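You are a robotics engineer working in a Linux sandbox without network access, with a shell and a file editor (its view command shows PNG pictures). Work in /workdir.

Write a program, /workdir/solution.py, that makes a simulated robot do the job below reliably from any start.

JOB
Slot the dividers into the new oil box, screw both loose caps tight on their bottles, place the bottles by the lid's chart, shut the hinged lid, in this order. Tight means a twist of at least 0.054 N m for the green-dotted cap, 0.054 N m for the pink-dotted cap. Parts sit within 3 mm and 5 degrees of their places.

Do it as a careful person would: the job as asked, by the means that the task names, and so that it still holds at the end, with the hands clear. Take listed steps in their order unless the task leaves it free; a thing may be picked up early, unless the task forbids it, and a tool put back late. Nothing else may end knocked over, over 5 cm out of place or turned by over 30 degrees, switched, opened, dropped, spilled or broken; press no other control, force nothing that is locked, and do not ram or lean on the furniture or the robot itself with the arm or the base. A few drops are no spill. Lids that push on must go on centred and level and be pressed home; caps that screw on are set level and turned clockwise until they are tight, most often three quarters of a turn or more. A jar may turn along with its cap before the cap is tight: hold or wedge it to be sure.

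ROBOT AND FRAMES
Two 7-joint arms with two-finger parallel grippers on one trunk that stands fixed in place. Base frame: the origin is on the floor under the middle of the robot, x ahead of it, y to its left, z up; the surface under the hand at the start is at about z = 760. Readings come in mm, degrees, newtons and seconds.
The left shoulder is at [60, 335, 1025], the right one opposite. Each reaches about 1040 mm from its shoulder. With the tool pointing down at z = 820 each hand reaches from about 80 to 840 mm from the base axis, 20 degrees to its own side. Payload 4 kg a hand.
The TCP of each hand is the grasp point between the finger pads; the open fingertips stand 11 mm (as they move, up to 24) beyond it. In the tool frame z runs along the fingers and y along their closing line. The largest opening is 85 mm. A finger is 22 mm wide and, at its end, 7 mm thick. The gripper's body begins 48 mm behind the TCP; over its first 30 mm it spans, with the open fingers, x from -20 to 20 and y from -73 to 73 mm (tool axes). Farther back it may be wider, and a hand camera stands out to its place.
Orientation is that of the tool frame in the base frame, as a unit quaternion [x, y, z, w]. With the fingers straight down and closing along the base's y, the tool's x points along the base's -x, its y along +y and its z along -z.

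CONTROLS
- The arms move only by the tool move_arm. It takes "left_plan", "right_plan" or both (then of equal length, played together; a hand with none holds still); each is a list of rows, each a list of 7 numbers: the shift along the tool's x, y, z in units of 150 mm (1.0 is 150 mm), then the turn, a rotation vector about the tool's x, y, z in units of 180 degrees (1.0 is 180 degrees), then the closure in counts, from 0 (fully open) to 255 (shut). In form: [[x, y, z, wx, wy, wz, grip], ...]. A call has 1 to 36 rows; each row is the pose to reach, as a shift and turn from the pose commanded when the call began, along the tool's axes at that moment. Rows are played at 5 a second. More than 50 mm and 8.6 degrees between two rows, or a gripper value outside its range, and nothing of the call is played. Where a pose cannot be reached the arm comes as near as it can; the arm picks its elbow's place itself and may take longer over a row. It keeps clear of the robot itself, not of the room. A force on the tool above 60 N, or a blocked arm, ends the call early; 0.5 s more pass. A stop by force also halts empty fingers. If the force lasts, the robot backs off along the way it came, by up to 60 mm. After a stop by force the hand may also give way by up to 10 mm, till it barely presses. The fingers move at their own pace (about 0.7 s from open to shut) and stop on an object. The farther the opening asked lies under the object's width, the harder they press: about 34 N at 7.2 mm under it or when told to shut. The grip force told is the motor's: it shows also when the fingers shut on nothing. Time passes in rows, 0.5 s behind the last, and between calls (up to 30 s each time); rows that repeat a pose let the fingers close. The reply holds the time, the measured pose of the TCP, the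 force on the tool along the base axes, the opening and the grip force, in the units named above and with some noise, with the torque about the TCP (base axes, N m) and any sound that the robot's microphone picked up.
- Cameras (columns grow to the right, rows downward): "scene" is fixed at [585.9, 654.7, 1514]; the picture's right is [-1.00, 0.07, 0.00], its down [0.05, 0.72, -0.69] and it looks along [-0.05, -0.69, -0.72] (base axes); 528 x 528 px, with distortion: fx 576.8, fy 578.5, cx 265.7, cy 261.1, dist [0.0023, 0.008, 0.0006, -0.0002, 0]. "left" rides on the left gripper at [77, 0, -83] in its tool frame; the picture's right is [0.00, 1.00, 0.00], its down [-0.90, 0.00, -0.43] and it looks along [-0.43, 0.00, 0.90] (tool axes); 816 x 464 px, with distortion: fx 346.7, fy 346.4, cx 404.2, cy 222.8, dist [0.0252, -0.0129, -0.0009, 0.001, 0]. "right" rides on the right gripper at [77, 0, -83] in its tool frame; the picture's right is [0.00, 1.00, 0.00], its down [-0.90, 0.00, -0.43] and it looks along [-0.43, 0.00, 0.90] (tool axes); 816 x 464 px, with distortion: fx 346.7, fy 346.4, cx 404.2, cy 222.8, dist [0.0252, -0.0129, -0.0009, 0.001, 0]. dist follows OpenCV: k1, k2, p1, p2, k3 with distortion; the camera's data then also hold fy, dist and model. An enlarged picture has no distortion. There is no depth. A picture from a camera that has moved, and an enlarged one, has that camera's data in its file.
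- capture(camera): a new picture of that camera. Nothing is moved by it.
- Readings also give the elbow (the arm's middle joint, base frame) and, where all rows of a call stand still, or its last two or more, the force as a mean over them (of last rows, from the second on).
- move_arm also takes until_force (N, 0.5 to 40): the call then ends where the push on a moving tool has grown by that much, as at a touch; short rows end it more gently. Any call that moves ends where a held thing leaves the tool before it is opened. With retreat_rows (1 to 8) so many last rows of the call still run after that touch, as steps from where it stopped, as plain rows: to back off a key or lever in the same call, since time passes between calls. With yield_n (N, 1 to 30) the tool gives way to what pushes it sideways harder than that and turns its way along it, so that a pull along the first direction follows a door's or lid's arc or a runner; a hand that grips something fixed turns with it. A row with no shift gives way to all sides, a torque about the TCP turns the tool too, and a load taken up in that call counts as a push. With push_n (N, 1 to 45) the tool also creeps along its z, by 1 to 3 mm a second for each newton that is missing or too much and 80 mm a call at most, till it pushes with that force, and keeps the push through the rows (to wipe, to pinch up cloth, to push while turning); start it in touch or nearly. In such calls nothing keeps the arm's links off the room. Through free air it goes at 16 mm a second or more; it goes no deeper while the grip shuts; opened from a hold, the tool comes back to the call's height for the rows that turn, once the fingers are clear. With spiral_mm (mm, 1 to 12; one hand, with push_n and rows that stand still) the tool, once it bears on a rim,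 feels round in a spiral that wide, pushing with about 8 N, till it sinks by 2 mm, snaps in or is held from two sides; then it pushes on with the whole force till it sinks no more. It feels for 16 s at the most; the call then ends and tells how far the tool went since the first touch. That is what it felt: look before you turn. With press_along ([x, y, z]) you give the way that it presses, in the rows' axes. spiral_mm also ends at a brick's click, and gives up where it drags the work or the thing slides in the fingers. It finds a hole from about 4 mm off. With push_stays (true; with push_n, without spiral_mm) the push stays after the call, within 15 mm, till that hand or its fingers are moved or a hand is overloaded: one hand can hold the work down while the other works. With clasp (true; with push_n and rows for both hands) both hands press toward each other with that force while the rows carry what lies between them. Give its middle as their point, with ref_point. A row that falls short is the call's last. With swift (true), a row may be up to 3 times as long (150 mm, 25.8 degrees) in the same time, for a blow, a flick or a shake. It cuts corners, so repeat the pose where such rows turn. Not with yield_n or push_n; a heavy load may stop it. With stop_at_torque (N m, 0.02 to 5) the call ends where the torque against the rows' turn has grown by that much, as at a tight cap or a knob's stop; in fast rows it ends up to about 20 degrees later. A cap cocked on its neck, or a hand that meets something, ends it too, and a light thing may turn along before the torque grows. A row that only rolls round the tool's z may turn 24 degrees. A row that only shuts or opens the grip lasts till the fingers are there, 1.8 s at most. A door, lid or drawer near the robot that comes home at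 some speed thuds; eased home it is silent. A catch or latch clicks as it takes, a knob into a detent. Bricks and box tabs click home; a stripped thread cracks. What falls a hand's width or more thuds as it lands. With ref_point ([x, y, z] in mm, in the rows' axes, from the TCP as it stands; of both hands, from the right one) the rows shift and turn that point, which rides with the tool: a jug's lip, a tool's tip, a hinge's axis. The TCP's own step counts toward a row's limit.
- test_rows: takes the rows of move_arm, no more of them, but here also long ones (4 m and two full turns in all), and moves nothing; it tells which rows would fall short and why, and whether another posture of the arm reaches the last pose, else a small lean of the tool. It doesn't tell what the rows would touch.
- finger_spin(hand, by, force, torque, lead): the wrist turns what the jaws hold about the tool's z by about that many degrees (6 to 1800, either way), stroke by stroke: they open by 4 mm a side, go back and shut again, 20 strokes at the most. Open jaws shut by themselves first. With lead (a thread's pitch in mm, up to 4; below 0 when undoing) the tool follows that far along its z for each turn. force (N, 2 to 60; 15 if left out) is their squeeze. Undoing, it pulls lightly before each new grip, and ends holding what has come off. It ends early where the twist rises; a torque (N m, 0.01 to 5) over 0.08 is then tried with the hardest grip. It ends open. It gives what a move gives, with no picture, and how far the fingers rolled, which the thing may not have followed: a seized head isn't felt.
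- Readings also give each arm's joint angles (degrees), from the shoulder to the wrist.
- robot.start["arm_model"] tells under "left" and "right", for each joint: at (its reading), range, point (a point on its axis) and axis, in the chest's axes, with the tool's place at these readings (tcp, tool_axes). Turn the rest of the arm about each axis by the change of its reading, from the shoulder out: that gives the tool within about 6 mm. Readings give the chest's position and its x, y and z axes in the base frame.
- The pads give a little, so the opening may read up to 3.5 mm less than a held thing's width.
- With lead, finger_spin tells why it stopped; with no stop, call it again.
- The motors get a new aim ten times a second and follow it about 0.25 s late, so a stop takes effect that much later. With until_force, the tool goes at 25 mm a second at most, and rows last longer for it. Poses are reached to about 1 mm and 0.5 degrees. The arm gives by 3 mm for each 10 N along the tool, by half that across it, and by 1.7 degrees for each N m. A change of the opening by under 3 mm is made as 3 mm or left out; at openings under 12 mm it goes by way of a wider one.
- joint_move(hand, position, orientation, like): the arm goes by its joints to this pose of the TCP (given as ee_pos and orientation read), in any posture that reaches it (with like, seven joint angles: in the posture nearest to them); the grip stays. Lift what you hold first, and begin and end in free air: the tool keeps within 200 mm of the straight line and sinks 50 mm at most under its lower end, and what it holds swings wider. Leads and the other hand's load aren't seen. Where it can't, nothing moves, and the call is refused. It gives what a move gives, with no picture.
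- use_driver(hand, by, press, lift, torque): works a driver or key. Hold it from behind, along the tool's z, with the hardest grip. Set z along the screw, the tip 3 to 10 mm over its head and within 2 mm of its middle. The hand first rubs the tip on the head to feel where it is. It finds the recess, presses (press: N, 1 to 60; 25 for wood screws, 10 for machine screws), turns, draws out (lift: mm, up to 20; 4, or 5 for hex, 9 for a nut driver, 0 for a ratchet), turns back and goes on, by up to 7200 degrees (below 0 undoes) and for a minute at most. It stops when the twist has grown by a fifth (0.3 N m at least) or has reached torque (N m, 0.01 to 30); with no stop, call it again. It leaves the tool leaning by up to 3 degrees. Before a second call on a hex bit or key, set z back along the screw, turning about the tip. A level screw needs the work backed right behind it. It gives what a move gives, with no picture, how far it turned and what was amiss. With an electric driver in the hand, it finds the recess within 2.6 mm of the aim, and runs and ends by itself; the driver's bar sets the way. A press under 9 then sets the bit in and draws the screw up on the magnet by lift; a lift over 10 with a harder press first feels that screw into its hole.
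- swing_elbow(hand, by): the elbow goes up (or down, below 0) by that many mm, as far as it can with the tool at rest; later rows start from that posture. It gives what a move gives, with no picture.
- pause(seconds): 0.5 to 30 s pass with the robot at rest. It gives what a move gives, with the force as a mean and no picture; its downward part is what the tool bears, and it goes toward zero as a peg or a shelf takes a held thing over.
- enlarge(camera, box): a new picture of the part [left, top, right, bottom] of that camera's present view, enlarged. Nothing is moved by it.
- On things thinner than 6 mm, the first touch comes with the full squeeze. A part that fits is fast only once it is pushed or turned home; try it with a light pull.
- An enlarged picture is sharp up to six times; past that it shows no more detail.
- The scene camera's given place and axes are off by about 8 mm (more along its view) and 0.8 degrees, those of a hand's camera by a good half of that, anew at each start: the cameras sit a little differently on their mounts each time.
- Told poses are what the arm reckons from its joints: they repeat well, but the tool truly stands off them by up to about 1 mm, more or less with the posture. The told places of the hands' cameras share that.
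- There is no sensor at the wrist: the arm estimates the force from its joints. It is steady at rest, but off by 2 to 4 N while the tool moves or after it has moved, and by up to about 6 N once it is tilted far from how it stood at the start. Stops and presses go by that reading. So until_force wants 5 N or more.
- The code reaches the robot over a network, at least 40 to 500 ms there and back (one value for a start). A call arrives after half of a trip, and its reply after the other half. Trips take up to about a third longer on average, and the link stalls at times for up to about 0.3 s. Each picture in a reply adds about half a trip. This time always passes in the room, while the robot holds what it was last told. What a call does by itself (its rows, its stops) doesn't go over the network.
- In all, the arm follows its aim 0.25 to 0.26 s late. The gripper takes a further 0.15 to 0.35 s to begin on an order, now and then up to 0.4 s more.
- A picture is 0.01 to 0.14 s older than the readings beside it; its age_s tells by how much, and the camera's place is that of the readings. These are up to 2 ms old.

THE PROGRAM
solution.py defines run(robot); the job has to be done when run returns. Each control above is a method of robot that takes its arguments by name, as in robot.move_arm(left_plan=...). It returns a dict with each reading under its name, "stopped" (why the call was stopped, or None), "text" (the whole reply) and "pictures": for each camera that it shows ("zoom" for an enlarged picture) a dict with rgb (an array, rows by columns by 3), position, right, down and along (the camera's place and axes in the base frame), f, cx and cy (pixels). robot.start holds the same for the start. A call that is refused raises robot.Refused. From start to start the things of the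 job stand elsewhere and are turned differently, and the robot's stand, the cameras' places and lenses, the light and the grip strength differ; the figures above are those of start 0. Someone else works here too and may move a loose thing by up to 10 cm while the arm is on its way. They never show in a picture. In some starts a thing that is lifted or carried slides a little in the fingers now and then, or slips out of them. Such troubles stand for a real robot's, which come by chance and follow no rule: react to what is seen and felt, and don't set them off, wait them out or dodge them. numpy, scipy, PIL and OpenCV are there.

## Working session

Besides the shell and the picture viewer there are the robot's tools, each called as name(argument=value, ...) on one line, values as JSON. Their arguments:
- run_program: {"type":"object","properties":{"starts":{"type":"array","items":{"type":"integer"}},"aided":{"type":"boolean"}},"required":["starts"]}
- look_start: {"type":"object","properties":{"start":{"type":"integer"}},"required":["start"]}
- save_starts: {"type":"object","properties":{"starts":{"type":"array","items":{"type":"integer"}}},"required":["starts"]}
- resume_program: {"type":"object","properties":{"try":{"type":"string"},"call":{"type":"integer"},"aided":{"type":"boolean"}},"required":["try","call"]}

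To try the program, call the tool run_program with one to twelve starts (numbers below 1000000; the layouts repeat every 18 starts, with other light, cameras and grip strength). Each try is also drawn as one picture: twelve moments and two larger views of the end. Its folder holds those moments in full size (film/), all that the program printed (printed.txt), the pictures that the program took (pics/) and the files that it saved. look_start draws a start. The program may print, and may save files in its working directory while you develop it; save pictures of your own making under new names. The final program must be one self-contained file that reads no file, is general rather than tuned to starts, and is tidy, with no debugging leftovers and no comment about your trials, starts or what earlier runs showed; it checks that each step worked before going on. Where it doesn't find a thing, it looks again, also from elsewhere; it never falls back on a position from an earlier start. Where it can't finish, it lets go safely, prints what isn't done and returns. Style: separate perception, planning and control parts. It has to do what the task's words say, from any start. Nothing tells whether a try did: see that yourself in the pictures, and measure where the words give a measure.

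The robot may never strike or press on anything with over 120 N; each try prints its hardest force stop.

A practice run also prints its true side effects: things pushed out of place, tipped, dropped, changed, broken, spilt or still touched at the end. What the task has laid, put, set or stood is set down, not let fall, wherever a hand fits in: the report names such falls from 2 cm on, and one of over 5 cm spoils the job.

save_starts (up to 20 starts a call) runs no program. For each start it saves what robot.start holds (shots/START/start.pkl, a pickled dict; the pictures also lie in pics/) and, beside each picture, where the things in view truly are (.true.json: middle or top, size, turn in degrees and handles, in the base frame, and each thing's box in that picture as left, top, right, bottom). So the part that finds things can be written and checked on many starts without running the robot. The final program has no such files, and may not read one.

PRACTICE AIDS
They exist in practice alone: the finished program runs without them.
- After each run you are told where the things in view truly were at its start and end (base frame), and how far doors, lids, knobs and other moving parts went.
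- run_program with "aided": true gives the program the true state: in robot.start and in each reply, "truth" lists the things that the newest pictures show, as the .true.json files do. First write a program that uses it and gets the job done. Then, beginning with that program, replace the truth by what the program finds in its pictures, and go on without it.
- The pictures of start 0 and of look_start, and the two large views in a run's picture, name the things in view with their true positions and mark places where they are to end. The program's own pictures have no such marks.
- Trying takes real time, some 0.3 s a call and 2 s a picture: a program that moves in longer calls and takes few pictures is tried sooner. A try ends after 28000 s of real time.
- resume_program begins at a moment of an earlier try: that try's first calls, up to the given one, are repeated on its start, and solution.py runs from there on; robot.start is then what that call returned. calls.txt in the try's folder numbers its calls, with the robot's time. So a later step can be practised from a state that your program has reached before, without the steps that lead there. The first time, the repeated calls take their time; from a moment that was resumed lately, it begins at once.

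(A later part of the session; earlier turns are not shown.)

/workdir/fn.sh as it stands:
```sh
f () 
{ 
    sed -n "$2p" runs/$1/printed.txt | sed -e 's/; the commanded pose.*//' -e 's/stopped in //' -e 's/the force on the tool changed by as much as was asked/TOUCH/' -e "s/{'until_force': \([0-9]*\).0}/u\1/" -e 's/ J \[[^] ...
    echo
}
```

```bash
cd /workdir; cat src/50_job.py
```

```text
# ======================================================================================
# The job
# ======================================================================================

PARK = {"left": pose((500.0, 460.0, 1050.0), 0.0), "right": pose((500.0, -460.0, 1050.0), 0.0)}
OVERVIEWS = ((500.0, -40.0, 1120.0), (590.0, -80.0, 1060.0), (420.0, -40.0, 1120.0), (540.0, -180.0, 1080.0))
DIVIDER_VIEWS = (((-130.0, -190.0), (-10.0, -190.0), 90.0),     # the eye's and the target's x, y from the box; side
                 ((110.0, -190.0), (-10.0, -190.0), 90.0),
                 ((-60.0, -90.0), (-30.0, -140.0), -90.0),
                 ((-10.0, -290.0), (-10.0, -160.0), -90.0),
                 ((-150.0, 0.0), (-100.0, -20.0), -90.0))
SURVEY_PLACES = ((-30.0, 30.0, 0.0), (-30.0, 290.0, 0.0), (-190.0, 200.0, 90.0),      # x, y from the box; side
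                 (-90.0, -90.0, 0.0), (-90.0, 400.0, 0.0), (70.0, 170.0, 0.0))
TIGHT_TWIST = 0.10                      # N m; well above the 0.054 N m that count as tight
THREAD_PITCH = 3.3
STROKE = 310.0                          # as far as the wrist turns a cap in one go
HOVER = 45.0                            # height above a grasp from which the last look is taken
PLACED_WELL, PLACED_WITHIN = 2.0, 3.0   # how near to its place a bottle should be, and has to be
SETBACKS_PER_STEP = 12


class Job:
    def __init__(self, robot):
        self.robot = robot
        self.left, self.right = Arm(robot, "left"), Arm(robot, "right")
        self.world = World()
        self.chart = None
        self.overviews = cycle(OVERVIEWS)
        self.loose = set()              # the numbers of the bottles whose caps are not tight yet
        self.strokes = Counter()        # how often each of those caps has been turned on its neck
        self.placings = Counter()       # how often each bottle has been set in its cell

    # ---- looking -------------------------------------------------------------------

    def aim(self, arm, view_pose, opening=None):
        """Takes the hand's camera to the viewpoint, if there is one. Tells whether it got there."""
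        if view_pose is None:
            return False
        if arm.twisted:
            self.park(arm)
        try:
            arm.travel(self.world, view_pose, opening)
        except OutOfReach:
            return False
        return True

    def find_box(self, arm):
        for point in islice(self.overviews, len(OVERVIEWS)):
            arm.move([unwound(arm.name, pose(point, 180.0))], 0.0)
            view = arm.look()
            arm.camera.grey = commonest_grey(view)
            box = spot_box(view)
            if box is not None:
                self.world.box, self.world.mat = box, Mat(box.centre, np.full(2, 500.0), 0.0)
                return view
        raise Setback("the box is not in sight")

    def calibrate(self, arm):
        """Finds how the hand's camera really sits, from the box as it shows in several poses."""
        world, views = self.world, []
        for view_pose in calibration_views(arm.name, world):
            if self.aim(arm, view_pose, 85.0):
                views.append(arm.look(world.box.point(0.0, 0.0, RIM_Z), 160.0))
        if len(views) < 3:
            raise Setback("the box cannot be seen from enough sides")
        arm.camera.mount = np.zeros(6)
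        arm.camera.grey = np.nanmedian([grey_of_mat(view, world.box) for view in views], axis=0)
        box = fit_box(views, world.box, rough=True, calibrate=True)
        if box is None:
            raise Setback("the views of the box do not agree")
        world.box = box
        return views

    def check_box(self, view):
        box = locate_box(view, self.world.box)
        if box is None:
            raise Setback("the box is not where it was")
        self.world.box = box

    def look_at_box(self, arm, side):
        """Finds the box anew from above."""
        middle = self.world.box.point(0.0, 0.0, RIM_Z)
        for turn, height in ((0.0, 270.0), (0.0, 420.0), (70.0, 420.0), (-70.0, 420.0)):
            eye = middle + height * UP + 60.0 * heading(side + turn)
            if self.aim(arm, survey_view(arm.name, eye, middle, side + turn)):
                with suppress(Setback):
                    return self.check_box(arm.look())
        raise Setback("the box is not in sight")

    def survey_dividers(self, arm):
        """Looks from two sides, and from more while dividers are missing."""
        world, views = self.world, []
        for eye, target, side in DIVIDER_VIEWS:
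            middle = world.box.point(*target, MAT_Z + 15.0)
            if self.aim(arm, survey_view(arm.name, world.box.point(*eye, MAT_Z + 360.0), middle, side), 0.0):
                views.append(Mosaic([arm.look(middle, 175.0), arm.look()]))
            if len(views) > 1:
                world.dividers = find_dividers(views, world)
                sure = len(views) > 2 or not any(divider.roll for divider in world.dividers)
                if sure and len(world.dividers) >= 4 - world.seated:
                    break
        world.holders = world.holders or [divider.holder for divider in world.dividers if not divider.roll]

    def survey_items(self, arm):
        """Looks from two places, and from more until nine bottles and their caps are counted."""
        world, views, sightings = self.world, [], []
        middle = world.box.point(-40.0, 160.0, MAT_Z + 30.0)
        for x, y, side in SURVEY_PLACES:
            if not self.aim(arm, survey_view(arm.name, world.box.point(x, y, MAT_Z + 470.0), middle, side), 0.0):
                continue
            whole = arm.look()
            world.box = locate_box(whole, world.box) or world.box
            views.append(Mosaic([arm.look(middle + s * 60.0 * heading(side), 240.0) for s in (-1.0, 1.0)] + [whole]))
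            sightings.append(sightings_of_items(views[-1], world))
            if len(views) > 1:
                world.items = find_items(views, sightings, self.chart)
                name_items(world.items, self.chart)
            if len(views) > 3:
                for number in set(range(9)) - {bottle.number for bottle in world.bottles}:
                    if stray := find_stray_bottle(views, world, self.chart[number]):
                        world.items = [item for item in world.items if not is_cap_of(item, stray)]
                        world.items.append(replace(stray, number=number))
            if len(views) > 1 and all_counted(world.items, len(views) // 4):
                return
        world.doubted.clear()
        raise Setback("not all bottles and caps are in sight")

    def look_at_chart(self, arm):
        box = self.world.box
        middle = box.lid_point(LID_OPEN, CHART_ROWS[1], 0.0, CHART_DEPTH)
        for turn, lean, distance in ((-170.0, -28.0, 290.0), (-150.0, -20.0, 330.0), (170.0, -35.0, 260.0)):
            if self.aim(arm, reachable_viewpoint(arm.name, self.world, middle, box.yaw + turn, lean, distance), 85.0):
                self.chart = read_chart(arm.look(middle, 140.0), box)
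                if self.chart is not None:
                    return
        raise Setback("the chart cannot be read")

    def look_closely(self, arm, item):
        """Corrects the item's place from near by."""
        found = fit_item([arm.look(item.top, 55.0)], item, 7.0)
        if found is None:
            self.world.doubted.append(item.base)
            raise Setback("the thing is not where it was")
        item.base, item.axis = found.base, found.axis

    def tell_ends(self, arm, cap):
        """Looks at a lying cap end on, to tell its top from its mouth. Tells whether it could."""
        for view_pose in islice(end_views(arm.name, self.world, cap), 3):
            found = self.aim(arm, view_pose, 85.0) and read_ends(arm.look(cap.middle, 55.0), cap)
            if found:
                cap.base, cap.axis = found.base, found.axis
                above = pose(cap.middle + 230.0 * UP, facing(arm.name, cap.middle))
                return self.aim(arm, drawn_into_reach(arm.name, above))
        return False

    def off_centre(self, arm, bottles):
        """Measures from near by which of the bottles in the box stand too far from their cells' middles."""
        self.look_at_box(arm, 0.0)
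        view = arm.look(self.world.box.point(0.0, 0.0, RIM_Z), 150.0)
        self.check_box(view)
        for bottle in bottles:
            bottle.base = (fit_item([view], bottle, 4.0) or bottle).base
        return [bottle for bottle in bottles if norm(bottle.base - self.world.box.cell(bottle.number))
                > (PLACED_WELL if self.placings[bottle.number] < 3 else PLACED_WITHIN)]

    # ---- handling ------------------------------------------------------------------

    def park(self, arm):
        goal = PARK[arm.name]
        if self.world.box is not None and norm(arm.pose - goal) > 20.0 and not (arm.twisted and arm.pose[2] > 1020.0):
            with suppress(OutOfReach):
                arm.travel(self.world, goal)
        if arm.twisted or norm(arm.pose - goal) > 20.0:
            arm.swing_to(goal)

    def other(self, arm):
        return self.right if arm is self.left else self.left

    def pick_up(self, arm, grasp, shape, *widths, slack=2.0):
        """Comes down on a thing, grasps and lifts it."""
        self.world.failed.append(grasp)
        arm.move([raised(grasp, 20.0 + slack)])
        if arm.lower(grasp, slack) > slack:
            raise Setback("the fingers came down on something")
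        arm.grasp(shape, *widths)
        self.world.failed.pop()
        self.world.doubted.clear()
        arm.move([raised(arm.pose, 10.0)])

    def take(self, arm, item, grasp, width=None):
        """Looks at the item from just above and picks it up. Gives the grasp as it was made."""
        width = width or 2 * (NECK_RADIUS if item.kind == "open" else CAP_RADIUS)
        arm.travel(self.world, raised(grasp, HOVER), width + jaw_clearance(self.world, item))
        planned = replace(item)
        if not item.leaning:
            self.look_closely(arm, item)
        self.pick_up(arm, moved_with(grasp, planned, item), item_shape(item), width)
        return arm.origin

    def put(self, arm, item, down, extra=JAW_CLEARANCE, hover=14.0):
        """Carries the held item over the pose, sets it down by touch and lets go."""
        arm.travel(self.world, raised(down, hover), without=item)
        if arm.lower(raised(down, -2.5), 11.5) > 11.5:
            raise Setback("the thing met something before it was down")
        arm.release(extra)

    def relocate(self, arm, item, up, down, width=None):
        """Takes the item in the one pose and sets it down in the other."""
        spot, axis = from_tool(down, in_tool(up, item.middle)), axes(down) @ axes(up).T @ item.axis
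        grasp = self.take(arm, item, up, width)
        self.put(arm, item, delivery(grasp, item.middle, spot, *down[3:5]))
        item.base, item.axis = spot - HEIGHT[item.kind] / 2 * axis, axis
        arm.move([raised(backed(arm.pose, 25.0), 25.0)])
        self.park(arm)

    def stand_up(self, *items):
        """Turns one of the fallen items toward upright; else moves one, or what is in its way, to allow that."""
        world, left = self.world, self.left
        for item in items:
            if not (item.kind == "cap" and item.lying) or self.tell_ends(left, item):
                for up, down in islice(plans_to_right(left.name, world, item), 12):
                    if left.can_follow([raised(up, 90.0), up, raised(up, 30.0), raised(down, 30.0), down]):
                        return self.relocate(left, item, up, down)
        for arm, item in product((left, self.right), items):
            plan = None if item.overturned else plan_to_move_fallen(arm.name, world, item)
            if plan is not None:
                self.park(self.other(arm))
                return self.relocate(arm, item, *plan)
        return self.set_aside(plans_to_make_room(world, items[0]))

    def set_aside(self, plans):
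        self.relocate(self.left, *first(plans, "no way to make room"))

    def put_in_cell(self, arm, bottle, up, down):
        self.look_at_box(arm, down[3])
        grasp = self.take(arm, bottle, up)
        down = delivery(grasp, bottle.base, self.world.box.cell(bottle.number), *down[3:5])
        self.put(arm, bottle, down, JAW_CLEARANCE / 2, RIM_Z - FLOOR_Z + 10.0)
        self.placings[bottle.number] += 1
        arm.rise(30.0)

    def take_divider(self, divider, slot):
        """Grasps and lifts a standing divider."""
        arm, up = self.right, plan_divider(self.world, divider, slot)
        arm.travel(self.world, raised(up, HOVER), 24.0)
        if fit_divider([arm.look()], [divider], 4.0) is None:
            raise Setback("the divider is not where it was")
        self.pick_up(arm, up, divider_shape(divider), DIVIDER_THICKNESS)
        arm.move([raised(arm.pose, 40.0)], shift=15.0)

    def pinch(self, divider, grasp, *widths):
        """Shuts the jaws on a fallen divider and lifts it."""
        arm = self.right
        arm.travel(self.world, raised(grasp, HOVER), PINCH_OPENING)
        if not wood_at(arm.look(), divider):
            raise Setback("the divider is not where it was")
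        self.pick_up(arm, raised(grasp, -3.5), divider_shape(divider), *widths, slack=16.0)
        arm.move([raised(arm.pose, 40.0)], shift=15.0)

    def lay_flat(self, divider):
        """Lays a fallen divider on the bare mat; one that comes up by its faces is let go at a slant."""
        arm = self.right
        up, down = plan_to_lay_flat(self.world, divider)
        self.pinch(divider, up, DIVIDER_HEIGHT - 1.0, DIVIDER_THICKNESS)
        if arm.width < DIVIDER_HEIGHT / 2:
            down[5] = 30.0 * np.sign(axes(down)[:2, 1] @ (self.world.box.centre - down[:2]))
        arm.travel(self.world, raised(down, 35.0), without=divider)
        arm.lower(raised(down, -2.5), 20.0)
        arm.release(9.0)
        arm.move([backed(arm.pose, 50.0)], shift=10.0)

    def turn_on_edge(self, divider, slot):
        """The right hand picks up a flat divider and takes it anew from the left one, which rolls it."""
        world, left, right = self.world, self.left, self.right
        lean = best_lean(world, slot, 0.0)
        self.pinch(divider, plan_pinch(world, divider, 8.0), DIVIDER_HEIGHT - 1.0)
        offer, hold, roll = plan_handover(world, divider, right.origin)
        right.travel(world, offer, without=divider)
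        left.travel(world, backed(hold, 50.0), 24.0)
        left.move([hold], shift=15.0)
        left.take_over(right, DIVIDER_THICKNESS)
        right.move([backed(right.pose, 50.0)], 24.0 + DIVIDER_HEIGHT)
        left.roll(roll, 10.0)
        top = top_edge(left.held()).mean(axis=0)
        grasp = delivery(grasp_divider(slot, slot.yaw, lean), slot.top, top, offer[3], offer[4] + lean)
        right.move([backed(grasp, 40.0)], 24.0)
        right.move([grasp], shift=10.0)
        right.take_over(left, DIVIDER_THICKNESS)
        left.move([backed(left.pose, 50.0)])
        self.park(left)

    def square_up(self, divider):
        """Presses the lower edge of the held divider onto the mat, which sets it level in the fingers."""
        arm = self.right
        down = plan_to_square_up(self.world, divider, arm.load, arm.pose[3])
        arm.travel(self.world, raised(down, 25.0), without=divider)
        arm.lower(raised(down, -6.0), 20.0)
        arm.load = arm.load + (down[2] - arm.press(12.0)) * UP @ axes(down)
        arm.rise(30.0)

    def insert(self, divider):
        """Takes the divider that the hand holds to the next slot, lines its end up with the groove and lowers it."""
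        world, arm, depth = self.world, self.right, RIM_Z - FLOOR_Z

        def seated(along, above):
            slot = world.box.slots()[world.seated]
            return holding_level(arm.load, slot.top + along * heading(slot.yaw) + above * UP, slot.yaw)

        for attempt, nudge in enumerate((0.0, 0.0, 0.0, -0.9, 0.9, -1.8, 1.8)):
            arm.travel(world, seated(25.0, depth + 22.0), without=divider)
            world.box = fit_box([arm.look()], world.box) or world.box
            now, arm.load = arm.measured(), arm.load * [1, 0, 1]
            end = top_edge(arm.held()).mean(axis=0) + divider.length / 2 * heading(now[3])
            arm.load = arm.load + end_offset(arm.look(end - 20.0 * UP, 35.0), end, heading(now[3])) @ axes(now)
            arm.travel(world, seated(nudge, depth + 22.0), without=divider)
            arm.move([seated(nudge, depth + 9.0)])
            entered = arm.lower(seated(nudge, depth - 10.0), 12.0, 5.0, 2.5) < 2.0
            if entered and arm.lower(seated(nudge, -1.5), 10.5, 8.0) < 10.5:
                break
            arm.rise(seated(nudge, depth + 22.0)[2] - arm.pose[2])
            if attempt % 2:
                self.square_up(divider)
        else:
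            raise Setback("the divider does not find its grooves")
        arm.release(9.0)
        arm.rise(28.0)
        world.dividers.remove(divider)

    def slot_is_filled(self):
        """Presses on the next slot. Tells whether a divider is home in it."""
        arm, slot = self.right, self.world.box.slots()[self.world.seated]
        above = unwound(arm.name, raised(grasp_divider(slot, slot.yaw, best_lean(self.world, slot)), 35.0))
        arm.travel(self.world, above, 0.0)
        for force in (10.0, 20.0):
            height = arm.feel_height(slot.top, *above[3:5], force)
            if height < 2.5:
                return height > -4.0
        raise Setback("the divider does not go all the way down")

    def screw_on(self, arm, cap, bottle, up):
        """Sets the cap on the neck and runs it down, pressing the bottle onto the mat meanwhile."""
        grasp = self.take(arm, cap, up)
        side = facing(arm.name, bottle.base) + STROKE / 2
        for nudge in (0.0, -1.2, 1.2):
            beside = bottle.base + (CAP_REST + 18.0) * UP - 22.0 * heading(side)
            arm.travel(self.world, delivery(grasp, cap.base, beside, side, 0.0), without=cap)
            self.look_closely(arm, bottle)
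            seated = delivery(grasp, cap.base, bottle.base + CAP_REST * UP + nudge * heading(side), side, 0.0)
            arm.move([raised(seated, 18.0)])
            if arm.lower(raised(seated, -7.0), 15.0) < 2.0:
                raise Setback("there is no neck under the cap")
            if arm.press(5.0) < seated[2] + 5.5:
                break
        else:
            raise Setback("the cap does not go over the neck")
        self.world.items.remove(cap)
        bottle.kind, arm.load = "bottle", None
        arm.roll(STROKE, 12.0, push_n=10.0)
        arm.release(JAW_CLEARANCE)
        arm.rise(20.0)
        self.strokes[bottle.number] = 1
        arm.roll(-STROKE, 22.0)
        self.run_down(arm, bottle)

    def bring_cap(self, arm, bottle):
        """Screws the bottle's cap on, or first sees to it that the cap stands upright and free."""
        cap = max((item for item in self.world.items if item.kind == "cap"),
                  key=lambda item: (item.number == bottle.number, not item.upright))
        if not cap.upright:
            self.stand_up(cap)
        elif (up := plan_upright_grasp(arm.name, self.world, cap)) is None:
            self.set_aside(plans_to_make_room(self.world, cap))
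        else:
            self.screw_on(arm, cap, bottle, up)

    def run_down(self, arm, bottle):
        """Gives the cap that sits on a bottle one more stroke."""
        side = facing(arm.name, bottle.base) + STROKE / 2
        arm.travel(self.world, raised(grasp_from_above(bottle, side, 0.0), HOVER), 2 * CAP_RADIUS + JAW_CLEARANCE)
        self.look_closely(arm, bottle)
        arm.move([raised(grasp_from_above(bottle, side, 0.0), 22.0)])
        if arm.lower(grasp_from_above(bottle, side, 0.0), 2.0) > 2.0:
            raise Setback("the fingers came down on something")
        arm.grasp(item_shape(bottle), 2 * CAP_RADIUS)
        arm.load = None
        arm.roll(STROKE, 12.0, push_n=10.0)
        self.strokes[bottle.number] += 1
        arm.release(JAW_CLEARANCE)
        arm.rise(40.0)

    def tighten(self, bottle, up):
        """The right hand holds the bottle while the left one turns the cap up to its twist."""
        left, right = self.left, self.right
        self.park(left)
        for station, waiting, hold in plans_to_hold(self.world, bottle, up):
            way = [raised(waiting, 100.0), waiting]
            if right.can_follow([*way, hold]) and right.follow(way, 45.0) and right.can_follow([hold]):
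                break
            self.park(right)
        else:
            raise Setback("no way to hold the bottle")
        grasp = self.take(left, bottle, up)
        hanging = from_tool(station, in_tool(grasp, bottle.base) * [1, 0, 1])
        left.travel(self.world, station, without=bottle)
        try:
            right.move([hold], shift=15.0)
            strokes = self.strokes.pop(bottle.number)       # a cap that came up alone has to be run down anew
            right.grasp(hanging[None], 2 * BODY_RADIUS)
            self.strokes[bottle.number] = strokes
            if any(left.spin(360.0, TIGHT_TWIST, THREAD_PITCH) for _ in range(2)):
                self.loose.discard(bottle.number)
            left.move([station])
            left.grasp(item_shape(replace(bottle, base=hanging)), 2 * CAP_RADIUS)
            left.origin = grasp
        finally:
            right.release(20.0)
            right.move([waiting])
        self.put(left, bottle, grasp)
        left.rise(30.0)
        self.park(right)
        if bottle.number in self.loose:
            raise Setback("the cap did not come up to its twist")

    def swing_lid(self):
        world = self.world
        self.look_at_box(self.left, 0.0)
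        arms = (self.left, self.right) if world.box.centre[1] > 0 else (self.right, self.left)
        for arm, side in product(arms, (90.0, -90.0)):
            poses, openings = zip(*lid_path(world.box, side, 25.0 if arm is self.left else -25.0))
            if arm.can_follow([backed(poses[0], 45.0), *poses[::8], poses[-1]]):
                break
        else:
            raise Setback("the lid is out of reach")
        self.park(self.other(arm))
        arm.travel(world, backed(poses[0], 45.0), 85.0)
        arm.move(poses[:1], shift=10.0)
        for part in (slice(1, 31), slice(31, None)):
            if not arm.play(poses[part], openings[part], until_force=15.0):
                raise Setback("the lid met something")
            world.lid = 0.0                 # from half way on it comes down by its own weight
        arm.move([raised(backed(arm.pose, 30.0), 10.0)])

    def let_go(self, arm):
        """After a setback: puts back what the hand holds, opens it and takes it out of the way."""
        arm.resync()
        if arm.load is not None and arm.width > 1.0:
            with suppress(Setback):
                arm.rise(50.0)
                arm.move([raised(arm.origin, max(60.0, arm.pose[2] - arm.origin[2])), raised(arm.origin, 45.0)])
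                arm.lower(raised(arm.origin, -2.5), 8.0)
        if 1.0 < arm.width < 30.0 and arm.opening < arm.width - 1.0:
            arm.release(JAW_CLEARANCE / 2)
        arm.load = None
        with suppress(Setback, self.robot.Refused):
            if arm.pose[2] < 950.0:
                arm.follow([backed(arm.pose, 30.0), raised(backed(arm.pose, 30.0), 40.0)])
            self.park(arm)

    # ---- the steps: each call does one piece and tells whether the step is complete ----

    def get_ready(self):
        left, right = self.left, self.right
        self.park(left)
        views = [self.find_box(right)]
        views += self.calibrate(right)
        mat = find_mat(views, self.world.box)
        if mat is None:
            raise Setback("the mat is not in sight")
        self.world.mat = mat
        self.park(right)
        self.calibrate(left)
        self.look_at_chart(left)
        self.park(left)
        return True

    def slot_dividers(self):
        world, arm = self.world, self.right
        self.look_at_box(arm, 90.0)
        self.survey_dividers(arm)
        while world.seated < 4:
            slot = world.box.slots()[world.seated]
            if len(world.dividers) >= 4 - world.seated or not self.slot_is_filled():
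                divider = next_divider(world, slot)
                if not divider.roll:
                    self.take_divider(divider, slot)
                elif lies_clear(world, divider) and divider.length == slot.length:
                    self.turn_on_edge(divider, slot)
                else:
                    self.lay_flat(divider)
                    return False
                self.insert(divider)
                if not self.slot_is_filled():
                    raise Setback("the divider is not in its slot")
            world.seated += 1
        self.park(arm)
        return True

    def cap_bottles(self):
        world, arm = self.world, self.left
        self.survey_items(arm)
        self.loose |= {item.number for item in world.items if item.kind == "open"}
        if not self.loose:
            return True
        bottle = next(bottle for bottle in world.bottles if bottle.number == min(self.loose))
        if not bottle.upright:
            self.stand_up(bottle)
        elif not room_to_turn(world, bottle, bottle.base):
            spots = (spot for spot in free_spots(world, bottle) if room_to_turn(world, bottle, spot))
            self.set_aside(plans_to_set_aside(world, bottle, spots))
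        elif bottle.kind == "open":
            self.bring_cap(arm, bottle)
        elif self.strokes[bottle.number] < 2:
            self.run_down(arm, bottle)
        else:
            self.tighten(bottle, plan_upright_grasp(arm.name, world, bottle))
        return False

    def place_bottles(self):
        world, arm = self.world, self.left
        self.survey_items(arm)
        waiting = [bottle for bottle in world.bottles
                   if not bottle.upright or norm(bottle.base - world.box.cell(bottle.number)) > 9.0]
        waiting = waiting or self.off_centre(arm, world.bottles)

        def turn(bottle):
            """First what is in or on the box, then what stands, then what lies, last what was set aside."""
            if bottle.leaning or world.box.holds(bottle.middle):
                return 0
            return 2 if bottle.lying else 3 if self.placings[bottle.number] else 1

        for bottle in sorted(waiting, key=lambda bottle: (turn(bottle), bottle.base[1])):
            cell = world.box.cell(bottle.number)
            if not bottle.upright:
                self.stand_up(*(other for other in waiting if not other.upright and turn(other) == turn(bottle)))
            elif any(norm(other.base - cell) < 20.0 for other in waiting if other is not bottle):
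                self.set_aside(plans_to_set_aside(world, bottle, free_spots(world, bottle)))
            elif plan := plan_transfer(arm.name, world, bottle, cell):
                self.put_in_cell(arm, bottle, *plan)
            else:
                continue
            return False
        if waiting:
            raise Setback("no free grasp of a bottle")
        return True

    def shut_lid(self):
        world = self.world
        if world.lid > 0.0:
            self.swing_lid()
        front = world.box.lid_point(0.0, LID_LENGTH - 20.0, 0.0, LID_TOP)
        arm = min((self.left, self.right), key=lambda arm: norm(arm.pose[:3] - front))
        side = facing(arm.name, front)
        arm.travel(world, pose(front + 60.0 * UP, side), 0.0)
        for force in (8.0, 16.0):
            height = arm.feel_height(front, side, 0.0, force)
            if abs(height) < 3.0:
                return True
            if height < 0.0:
                world.lid = LID_OPEN
                break
        raise Setback("the lid is not down on the rim")

    def work_at(self, step):
        setbacks = 0
        for _ in range(50):
            try:
                if step():
                    return
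            except Exception as trouble:    # whatever it was, the hands let go and the step starts afresh
                print("Setback:", trouble)
                for arm in (self.left, self.right):
                    self.let_go(arm)
                setbacks += 1
                if setbacks == SETBACKS_PER_STEP:
                    break
        raise Unfinished


def run(robot):
    job = Job(robot)
    steps = [("finding the box and reading its chart", job.get_ready), ("slotting the dividers", job.slot_dividers),
             ("screwing the caps tight", job.cap_bottles), ("placing the bottles", job.place_bottles),
             ("shutting the lid", job.shut_lid)]
    with suppress(Unfinished):
        while steps:
            job.work_at(steps[0][1])
            print("Done:", steps.pop(0)[0])
    for arm in (job.left, job.right):
        job.let_go(arm)
    for name, _ in steps:
        print("Not done:", name)
```

```bash
cd /workdir; . ./fn.sh; f 035_start710 192,392 150
```

```text
== insert div113[510.4, -165.4, 785.0]@90.0 r0
  r 142 move 17  [568.7, 5.2, 879.3] -90 -1 0 F [-1.4, -0.3, -2.8] w 2.8 17 t 260.4 
      HELD r short divider [0.7, -0.2, 37.3] tilt 180
      TRUE short divider+ [569.0, 5.0, 842.0] -90.0 180
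  shot 29 insert
=> fit_box box[589.9, 29.6]@0.24 0.0s
  shot 30 insert
=> end_offset [-0.13, -0.75, 0.0] 0.0s
  r 147 move 3  [570.5, 30.3, 877.6] -90 -1 0 F [0.2, -1.2, -1.3] w 2.8 17 t 265.9 
      HELD r short divider [0.8, -0.4, 37.6] tilt 180
      TRUE short divider+ [571.0, 30.0, 840.0] -90.0 180
  r 148 move 1  [570.3, 31.0, 865.5] -90 -1 0 F [0.6, 0.1, -1.5] w 2.8 17 t 267.0 
      HELD r short divider [0.5, 0.5, 37.5] tilt 180
      TRUE short divider+ [570.0, 31.0, 828.0] -89.0 180
  r 149 move 8 u5 [570.8, 29.9, 862.8] -90 -1 0 F [1.7, 1.0, -1.2] w 2.8 17 t 268.7 ["row 4 (right hand): TOUCH
      HELD r short divider [-0.5, -0.0, 36.8] tilt 176
      TRUE short divider+ [571.0, 31.0, 826.0] -90.0 176
  r 150 move 1  [570.3, 31.3, 866.1] -90 -1 0 F [0.7, 0.1, -1.4] w 2.8 17 t 269.8 
      HELD r short divider [-0.1, 0.5, 37.1] tilt 176
      TRUE short divider+ [570.0, 32.0, 829.0] -90.0 176
  r 151 move 9 u5 [571.1, 30.1, 861.9] -90 -0 0 F [-0.1, 1.9, -1.2] w 3.2 17 t 271.5 ["row 5 (right hand): TOUCH
      HELD r short divider [-0.6, 1.3, 36.9] tilt 175
      TRUE short divider+ [570.0, 31.0, 825.0] -90.0 175
  r 152 move 1  [570.1, 30.5, 878.6] -90 -0 0 F [-0.2, 1.9, -1.4] w 3.2 17 t 272.6 
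      HELD r short divider [-0.2, 1.3, 36.6] tilt 175
      TRUE short divider+ [569.0, 31.0, 842.0] -90.0 175
  r 153 move 3  [570.9, 6.2, 878.1] -90 -0 -0 F [1.4, 1.0, -0.7] w 3.2 18 t 274.1 
      HELD r short divider [-0.5, 0.6, 37.1] tilt 175
      TRUE short divider+ [570.0, 7.0, 841.0] -90.0 175
  shot 31 insert
=> fit_box box[590.1, 29.5]@0.24 0.0s
  shot 32 insert
=> end_offset [-1.09, 1.51, 0.0] 0.0s
  r 158 move 2  [571.0, 28.3, 877.8] -90 -0 -0 F [1.3, 1.3, -0.4] w 3.2 17 t 279.4 
      HELD r short divider [-0.4, 0.7, 36.8] tilt 175
      TRUE short divider+ [570.0, 29.0, 841.0] -90.0 175
  r 159 move 1  [571.6, 29.7, 865.3] -90 -0 -0 F [0.1, 0.7, -0.8] w 2.8 17 t 280.4 
      HELD r short divider [0.0, 0.3, 36.3] tilt 175
      TRUE short divider+ [571.0, 30.0, 829.0] -90.0 175
  r 160 move 8 u5 [572.0, 28.0, 856.7] -90 -1 -0 F [0.6, -1.0, 0.2] w 3.2 17 t 282.6 ["row 7 (right hand): TOUCH
      HELD r short divider [-1.6, 0.8, 36.7] tilt 171
      TRUE short divider+ [571.0, 30.0, 820.0] -90.0 171
  r 161 move 1  [571.0, 29.4, 877.5] -90 -1 -0 F [1.6, 1.0, -3.5] w 3.2 17 t 283.8 
      HELD r short divider [-1.2, 0.7, 36.5] tilt 172
      TRUE short divider+ [570.0, 31.0, 841.0] -90.0 172
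== square_up div113[510.4, -165.4, 785.0]@90.0 r0
  r 162 move 9  [491.7, 8.5, 837.5] -90 -0 0 F [1.2, 1.1, 0.4] w 3.2 18 t 286.6 
      HELD r short divider [-1.3, 0.7, 36.5] tilt 173
      TRUE short divider+ [491.0, 10.0, 801.0] -90.0 173
  r 163 move 7 u6 [492.1, 8.1, 829.5] -90 -0 0 F [0.1, 0.8, -1.0] w 3.2 17 t 288.3 ["row 4 (right hand): TOUCH
      HELD r short divider [-1.8, 0.1, 35.5] tilt 170
      TRUE short divider+ [492.0, 10.0, 794.0] -90.0 170
  r 164 move 1  [491.3, 8.4, 832.7] -90 -0 0 F [-0.2, 0.5, -1.1] w 3.2 17 t 289.3 
      HELD r short divider [-1.3, 0.4, 35.7] tilt 170
      TRUE short divider+ [491.0, 10.0, 797.0] -90.0 170
  r 165 move 6 u6 [491.6, 8.3, 829.3] -90 -0 0 F [2.4, 1.5, -1.0] w 3.2 17 t 290.8 ["row 3 (right hand): TOUCH
      HELD r short divider [-1.5, 0.6, 35.3] tilt 170
      TRUE short divider+ [491.0, 10.0, 794.0] -90.0 170
  r 166 move 5 {'push_n': 12.0} [493.8, 8.2, 828.8] -90 -1 0 F [0.6, -2.0, 12.2] w 3.7 18 t 292.7 
      HELD r short divider [-1.5, 2.0, 34.8] tilt 168
      TRUE short divider+ [492.0, 10.0, 794.0] -90.0 168
  r 167 move 1  [491.9, 8.4, 849.9] -90 -0 0 F [-0.3, 1.1, -0.6] w 3.2 18 t 293.7 
      HELD r short divider [-1.4, -0.1, 35.9] tilt 170
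      TRUE short divider+ [492.0, 10.0, 814.0] -90.0 170
  r 168 move 1  [493.5, 7.8, 859.1] -90 -0 0 F [-0.1, 1.5, -2.7] w 3.2 17 t 294.9 
      HELD r short divider [-2.0, 0.5, 35.1] tilt 170
      TRUE short divider+ [493.0, 10.0, 824.0] -90.0 170
  r 169 move 9  [571.3, 4.6, 893.9] -90 -1 0 F [-0.8, 1.0, -1.1] w 3.2 17 t 297.5 
      HELD r short divider [-2.1, 0.3, 34.9] tilt 170
      TRUE short divider+ [571.0, 7.0, 859.0] -90.0 170
  shot 33 insert
=> fit_box box[589.5, 30.2]@0.01 0.0s
  shot 34 insert
=> end_offset [0.44, 4.75, -0.0] 0.0s
  r 174 move 3  [569.5, 25.3, 896.1] -90 -0 0 F [2.1, -0.3, -1.9] w 3.2 17 t 302.9 
      HELD r short divider [-1.5, 0.5, 35.1] tilt 171
      TRUE short divider+ [569.0, 27.0, 861.0] -90.0 171
  r 175 move 1  [569.2, 24.8, 882.6] -90 -0 0 F [1.5, 0.3, 1.5] w 3.2 17 t 303.9 
      HELD r short divider [-1.9, 0.3, 35.6] tilt 170
      TRUE short divider+ [569.0, 27.0, 847.0] -90.0 170
  r 176 move 8 u5 [569.3, 26.0, 863.3] -90 -0 0 F [-0.1, 1.8, -0.7] w 2.8 17 t 306.4 
      HELD r short divider [-1.7, 0.4, 35.3] tilt 171
      TRUE short divider+ [569.0, 28.0, 828.0] -90.0 171
  r 177 move 7 u8 [569.7, 25.1, 853.0] -90 -1 0 F [0.9, 2.6, 1.2] w 3.2 17 t 308.2 ["row 5 (right hand): TOUCH
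      HELD r short divider [-1.6, -0.3, 35.0] tilt 170
      TRUE long divider [588.0, 47.0, 790.0] 1.0 0
      TRUE long divider+ [589.0, 10.0, 790.0] 1.0 0
      TRUE short divider+ [570.0, 27.0, 818.0] -90.0 170
      TRUE hinged lid [701.0, 31.0, 868.0] 108.0 None
  r 178 move 1  [569.6, 24.9, 856.3] -90 -0 0 F [1.2, 1.0, -2.4] w 2.8 17 t 309.3 
      HELD r short divider [-1.8, -0.4, 35.3] tilt 170
      TRUE short divider+ [570.0, 27.0, 821.0] -90.0 170
  r 179 move 5 u8 [569.5, 25.3, 852.6] -90 -1 0 F [-0.5, 1.6, -0.3] w 3.2 17 t 310.7 ["row 3 (right hand): TOUCH
      HELD r short divider [-2.3, 0.5, 35.6] tilt 169
      TRUE short divider+ [569.0, 28.0, 817.0] -90.0 169
  r 180 move 1  [568.7, 24.7, 895.3] -90 -0 0 F [-0.2, 0.8, -1.4] w 2.8 17 t 311.8 
      HELD r short divider [-2.0, -0.3, 35.3] tilt 169
      TRUE short divider [608.0, 28.0, 790.0] -89.0 180
      TRUE short divider+ [569.0, 27.0, 860.0] -90.0 169
  r 181 move 2  [569.9, 0.6, 895.3] -90 -0 -0 F [0.3, 2.2, -1.4] w 2.8 17 t 313.1 
      HELD r short divider [-2.4, -0.1, 35.3] tilt 170
      TRUE short divider+ [570.0, 3.0, 860.0] -90.0 170
  shot 35 insert
=> fit_box box[588.6, 28.0]@1.22 0.0s
  shot 36 insert
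=> end_offset [0.7, -0.19, 0.0] 0.0s
  r 186 move 2  [568.2, 23.4, 894.8] -89 -0 -0 F [-1.2, -0.5, -2.1] w 2.8 17 t 318.5 
      HELD r short divider [-1.6, 0.1, 35.8] tilt 170
      TRUE short divider+ [568.0, 25.0, 859.0] -89.0 170
  r 187 move 1  [568.1, 23.7, 882.3] -89 -1 0 F [1.5, 1.4, -0.2] w 2.8 17 t 319.6 
      HELD r short divider [-2.0, 0.1, 35.3] tilt 169
      TRUE short divider+ [568.0, 26.0, 847.0] -89.0 169
  r 188 move 8 u5 [567.6, 23.7, 862.4] -89 -0 0 F [1.0, 1.2, 0.0] w 2.8 17 t 322.1 
      HELD r short divider [-2.0, -0.4, 35.4] tilt 169
      TRUE short divider+ [568.0, 26.0, 827.0] -89.0 169
  r 189 move 7 u8 [568.7, 24.7, 851.7] -89 -1 0 F [1.0, 2.5, -0.6] w 3.2 17 t 324.2 ["row 6 (right hand): TOUCH
      HELD r short divider [-2.7, 0.8, 34.7] tilt 168
      TRUE short divider+ [568.0, 28.0, 817.0] -89.0 168
  r 190 move 1  [568.9, 22.8, 854.7] -89 -0 0 F [0.7, 2.3, -3.1] w 2.8 16 t 325.3 
      HELD r short divider [-2.0, -0.1, 34.7] tilt 169
      TRUE long divider [587.0, 45.0, 790.0] 2.0 0
      TRUE long divider+ [588.0, 8.0, 790.0] 2.0 0
      TRUE short divider+ [569.0, 25.0, 820.0] -89.0 169
  r 191 move 5 u8 [569.1, 23.2, 851.5] -89 -0 0 F [1.1, -0.7, -0.9] w 3.2 17 t 326.8 ["row 3 (right hand): TOUCH
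      HELD r short divider [-2.5, 0.1, 34.5] tilt 167
      TRUE short divider+ [569.0, 26.0, 817.0] -89.0 167
  r 192 move 1  [568.6, 23.2, 895.3] -89 -0 0 F [0.5, 1.5, -0.2] w 2.8 17 t 327.9 
      HELD r short divider [-2.5, -0.4, 34.3] tilt 167
      TRUE short divider+ [569.0, 26.0, 861.0] -89.0 167
== square_up div113[510.4, -165.4, 785.0]@90.0 r0
  r 193 move 9  [488.3, 1.3, 854.3] -89 -0 -0 F [0.6, 0.2, 0.7] w 2.8 18 t 330.6 
      HELD r short divider [-2.6, -0.0, 35.3] tilt 167
      TRUE short divider+ [488.0, 4.0, 819.0] -89.0 167
  r 194 move 7 u6 [488.6, 2.2, 827.6] -89 -0 -0 F [1.1, 1.1, -1.1] w 2.8 18 t 333.2 ["row 7 (right hand): TOUCH
      HELD r short divider [-1.7, 0.3, 34.6] tilt 172
      TRUE short divider+ [488.0, 4.0, 793.0] -89.0 172
  r 195 move 5 {'push_n': 12.0} [489.3, 3.5, 818.3] -89 -1 0 F [-2.5, 1.0, 9.8] w 3.2 17 t 335.1 
      HELD r short divider [-0.1, 0.3, 33.3] tilt 178
      TRUE short divider+ [489.0, 4.0, 785.0] -89.0 178
  r 196 move 1  [488.5, 1.4, 841.6] -89 -0 -0 F [0.9, 0.1, -1.3] w 2.8 18 t 336.2 
      HELD r short divider [0.6, 0.4, 33.6] tilt 178
      TRUE short divider+ [488.0, 1.0, 808.0] -89.0 178
  r 197 move 1  [488.9, 3.4, 848.3] -89 -0 -0 F [1.9, 1.9, -2.4] w 2.8 17 t 337.2 
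      HELD r short divider [-0.4, -0.2, 33.3] tilt 178
      TRUE short divider+ [489.0, 4.0, 815.0] -89.0 178
  r 198 move 9  [569.8, -1.9, 884.6] -89 -0 -0 F [0.6, 0.8, -0.7] w 2.8 18 t 340.0 
      HELD r short divider [0.3, 0.7, 33.6] tilt 179
      TRUE short divider+ [569.0, -2.0, 851.0] -89.0 179
  shot 37 insert
=> fit_box box[587.7, 26.1]@2.16 0.0s
  shot 38 insert
=> end_offset [-0.04, -4.38, 0.0] 0.0s
  r 203 move 2  [567.1, 24.0, 884.6] -88 -0 -0 F [0.6, -0.5, -1.9] w 2.8 17 t 345.3 
      HELD r short divider [0.3, 0.1, 37.6] tilt 180
      TRUE short divider+ [567.0, 24.0, 847.0] -88.0 180
  r 204 move 1  [568.7, 24.2, 871.4] -88 -0 -0 F [-0.2, 0.1, 0.6] w 2.8 17 t 346.4 
      HELD r short divider [0.5, -0.4, 37.4] tilt 180
      TRUE short divider+ [569.0, 24.0, 834.0] -88.0 180
  r 205 move 8 u5 [567.4, 26.6, 856.4] -88 -1 0 F [1.5, 0.0, -0.1] w 3.2 18 t 349.1 ["row 8 (right hand): TOUCH
      HELD r short divider [2.0, -0.5, 36.4] tilt 172
      TRUE short divider [607.0, 26.0, 790.0] -88.0 180
      TRUE short divider+ [568.0, 25.0, 820.0] -87.0 172
  r 206 move 1  [568.1, 26.7, 885.1] -88 -1 0 F [0.6, 1.5, -3.2] w 2.8 17 t 350.3 
      HELD r short divider [2.1, 0.2, 39.1] tilt 171
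      TRUE short divider+ [568.0, 25.0, 846.0] -87.0 171
  r 207 move 2  [568.8, -0.4, 883.9] -88 -1 0 F [0.9, 1.7, -2.5] w 2.8 17 t 351.7 
      HELD r short divider [2.0, -0.1, 38.9] tilt 171
      TRUE short divider+ [569.0, -2.0, 845.0] -88.0 171
  shot 39 insert
=> fit_box box[587.3, 25.5]@2.44 0.0s
  shot 40 insert
=> end_offset [0.35, -3.07, 0.0] 0.0s
  r 212 move 3  [566.7, 29.5, 884.5] -87 -0 0 F [2.3, -0.2, -0.8] w 2.8 17 t 357.1 
      HELD r short divider [1.6, -0.2, 38.5] tilt 171
      TRUE short divider+ [567.0, 28.0, 846.0] -87.0 171
  r 213 move 1  [567.6, 28.6, 871.9] -87 -0 0 F [0.8, 0.9, -1.1] w 2.8 17 t 358.1 
      HELD r short divider [1.7, -0.3, 38.9] tilt 171
      TRUE short divider+ [568.0, 27.0, 833.0] -88.0 171
  r 214 move 8 u5 [567.7, 28.2, 857.1] -87 -0 0 F [2.3, 0.0, 0.9] w 2.8 17 t 360.6 ["row 8 (right hand): TOUCH
      HELD r short divider [2.3, -0.2, 39.1] tilt 171
      TRUE short divider+ [568.0, 26.0, 818.0] -88.0 171
  r 215 move 1  [567.1, 28.4, 884.8] -87 -0 0 F [1.3, 2.4, -3.2] w 2.8 18 t 361.7 
      HELD r short divider [1.5, 0.2, 38.8] tilt 171
      TRUE short divider+ [567.0, 27.0, 846.0] -88.0 171
== square_up div113[510.4, -165.4, 785.0]@90.0 r0
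  r 216 move 9  [487.9, 4.2, 842.9] -87 -0 0 F [0.4, 1.1, -0.7] w 2.8 17 t 364.4 
      HELD r short divider [2.5, -0.9, 38.9] tilt 171
      TRUE short divider+ [489.0, 2.0, 804.0] -88.0 171
  r 217 move 7 u6 [488.5, 4.8, 824.6] -87 -0 0 F [1.6, -0.4, 1.9] w 0.0 18 t 366.6 ["row 7 (right hand): TOUCH
      TRUE short divider+ [487.0, 4.0, 785.0] -87.0 173
Setback: the thing slipped out of the fingers
== let_go left
== let_go right
  r 218 move 2  [488.0, 3.2, 894.8] -88 -1 0 F [1.3, 1.9, -2.5] w 0.0 18 t 368.0 
      TRUE short divider+ [470.0, 4.0, 770.0] -87.0 90
  r 219 move 16  [498.9, -461.3, 1047.7] -0 -0 0 F [-0.5, 2.0, 0.1] w 0.0 17 t 372.1 
  r 220 move 14  [585.4, 11.4, 997.4] 90 1 -0 F [-0.9, 0.5, 0.1] w 0.0 18 t 375.8 
  shot 41 look_at_box
=> fit_box box[586.8, 26.4]@1.98 0.0s
=> locate_box box[586.8, 26.4]@1.98 0.0s
  r 223 move 7  [510.7, -210.2, 1032.2] 90 12 -7 F [1.4, 1.9, -1.6] w 0.0 18 t 380.1 
```

```bash
cd /workdir; . ./fn.sh; grep -n "Setback\|^== \|^=> find_items\|^=> find_stray" runs/035_start706/printed.txt | cut -c1-330 | sed -n 5,40p
```

```text
234:=> find_items 11 0.3s
243:=> find_items 11 1.1s
245:== stand_up cap#None[373.9, 278.0, 770.5] ax8
251:== relocate right cap#None[391.8, 280.2, 770.5] ax-176 [375.77, 278.97, 788.81, 4.5, 20.0, 0.0] [419.1, 278.56, 797.81, 72.24, 20.0, 0.0] 21.0
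285:=> find_items 11 0.4s
287:== screw_on left cap#3[421.8, 284.4, 769.0] open#3[490.4, 258.8, 769.0] [421.75, 284.42, 795.5, -30.0, 0.0, 0.0]
319:== run_down left bottle#3[490.1, 259.0, 769.0]
349:=> find_items 10 0.3s
358:=> find_items 10 1.6s
366:=> find_items 10 2.4s
368:=> find_stray_bottle None 6.1s
375:=> find_items 10 4.0s
377:=> find_stray_bottle None 9.7s
384:=> find_items 10 5.8s
386:=> find_stray_bottle None 14.7s
387:Setback: not all bottles and caps are in sight
388:== let_go left
390:== let_go right
403:=> find_items 10 0.3s
412:=> find_items 10 0.8s
420:=> find_items 10 2.1s
422:=> find_stray_bottle bottle#None[660.5, 367.0, 775.0] ax102 tilt94 6.4s
423:== tighten bottle#3[493.3, 250.7, 769.0] [493.29, 250.65, 837.0, -15.0, 0.0, 0.0]
481:=> find_items 10 1.1s
490:=> find_items 10 2.1s
498:=> find_items 10 3.6s
500:== screw_on left cap#7[379.2, 178.0, 760.0] open#7[496.9, 190.1, 769.0] [379.16, 178.0, 786.5, 0.0, 0.0, 0.0]
532:== run_down left bottle#7[497.7, 189.3, 769.0]
562:=> find_items 9 1.1s
571:=> find_items 9 2.7s
579:=> find_items 9 4.0s
581:=> find_stray_bottle None 7.3s
588:=> find_items 9 6.9s
590:=> find_stray_bottle bottle#None[640.7, 467.6, 765.9] ax-79 tilt84 10.9s
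591:== tighten bottle#7[499.6, 186.0, 769.0] [499.59, 186.0, 837.0, -15.0, 0.0, 0.0]
648:=> find_items 9 0.2s
```

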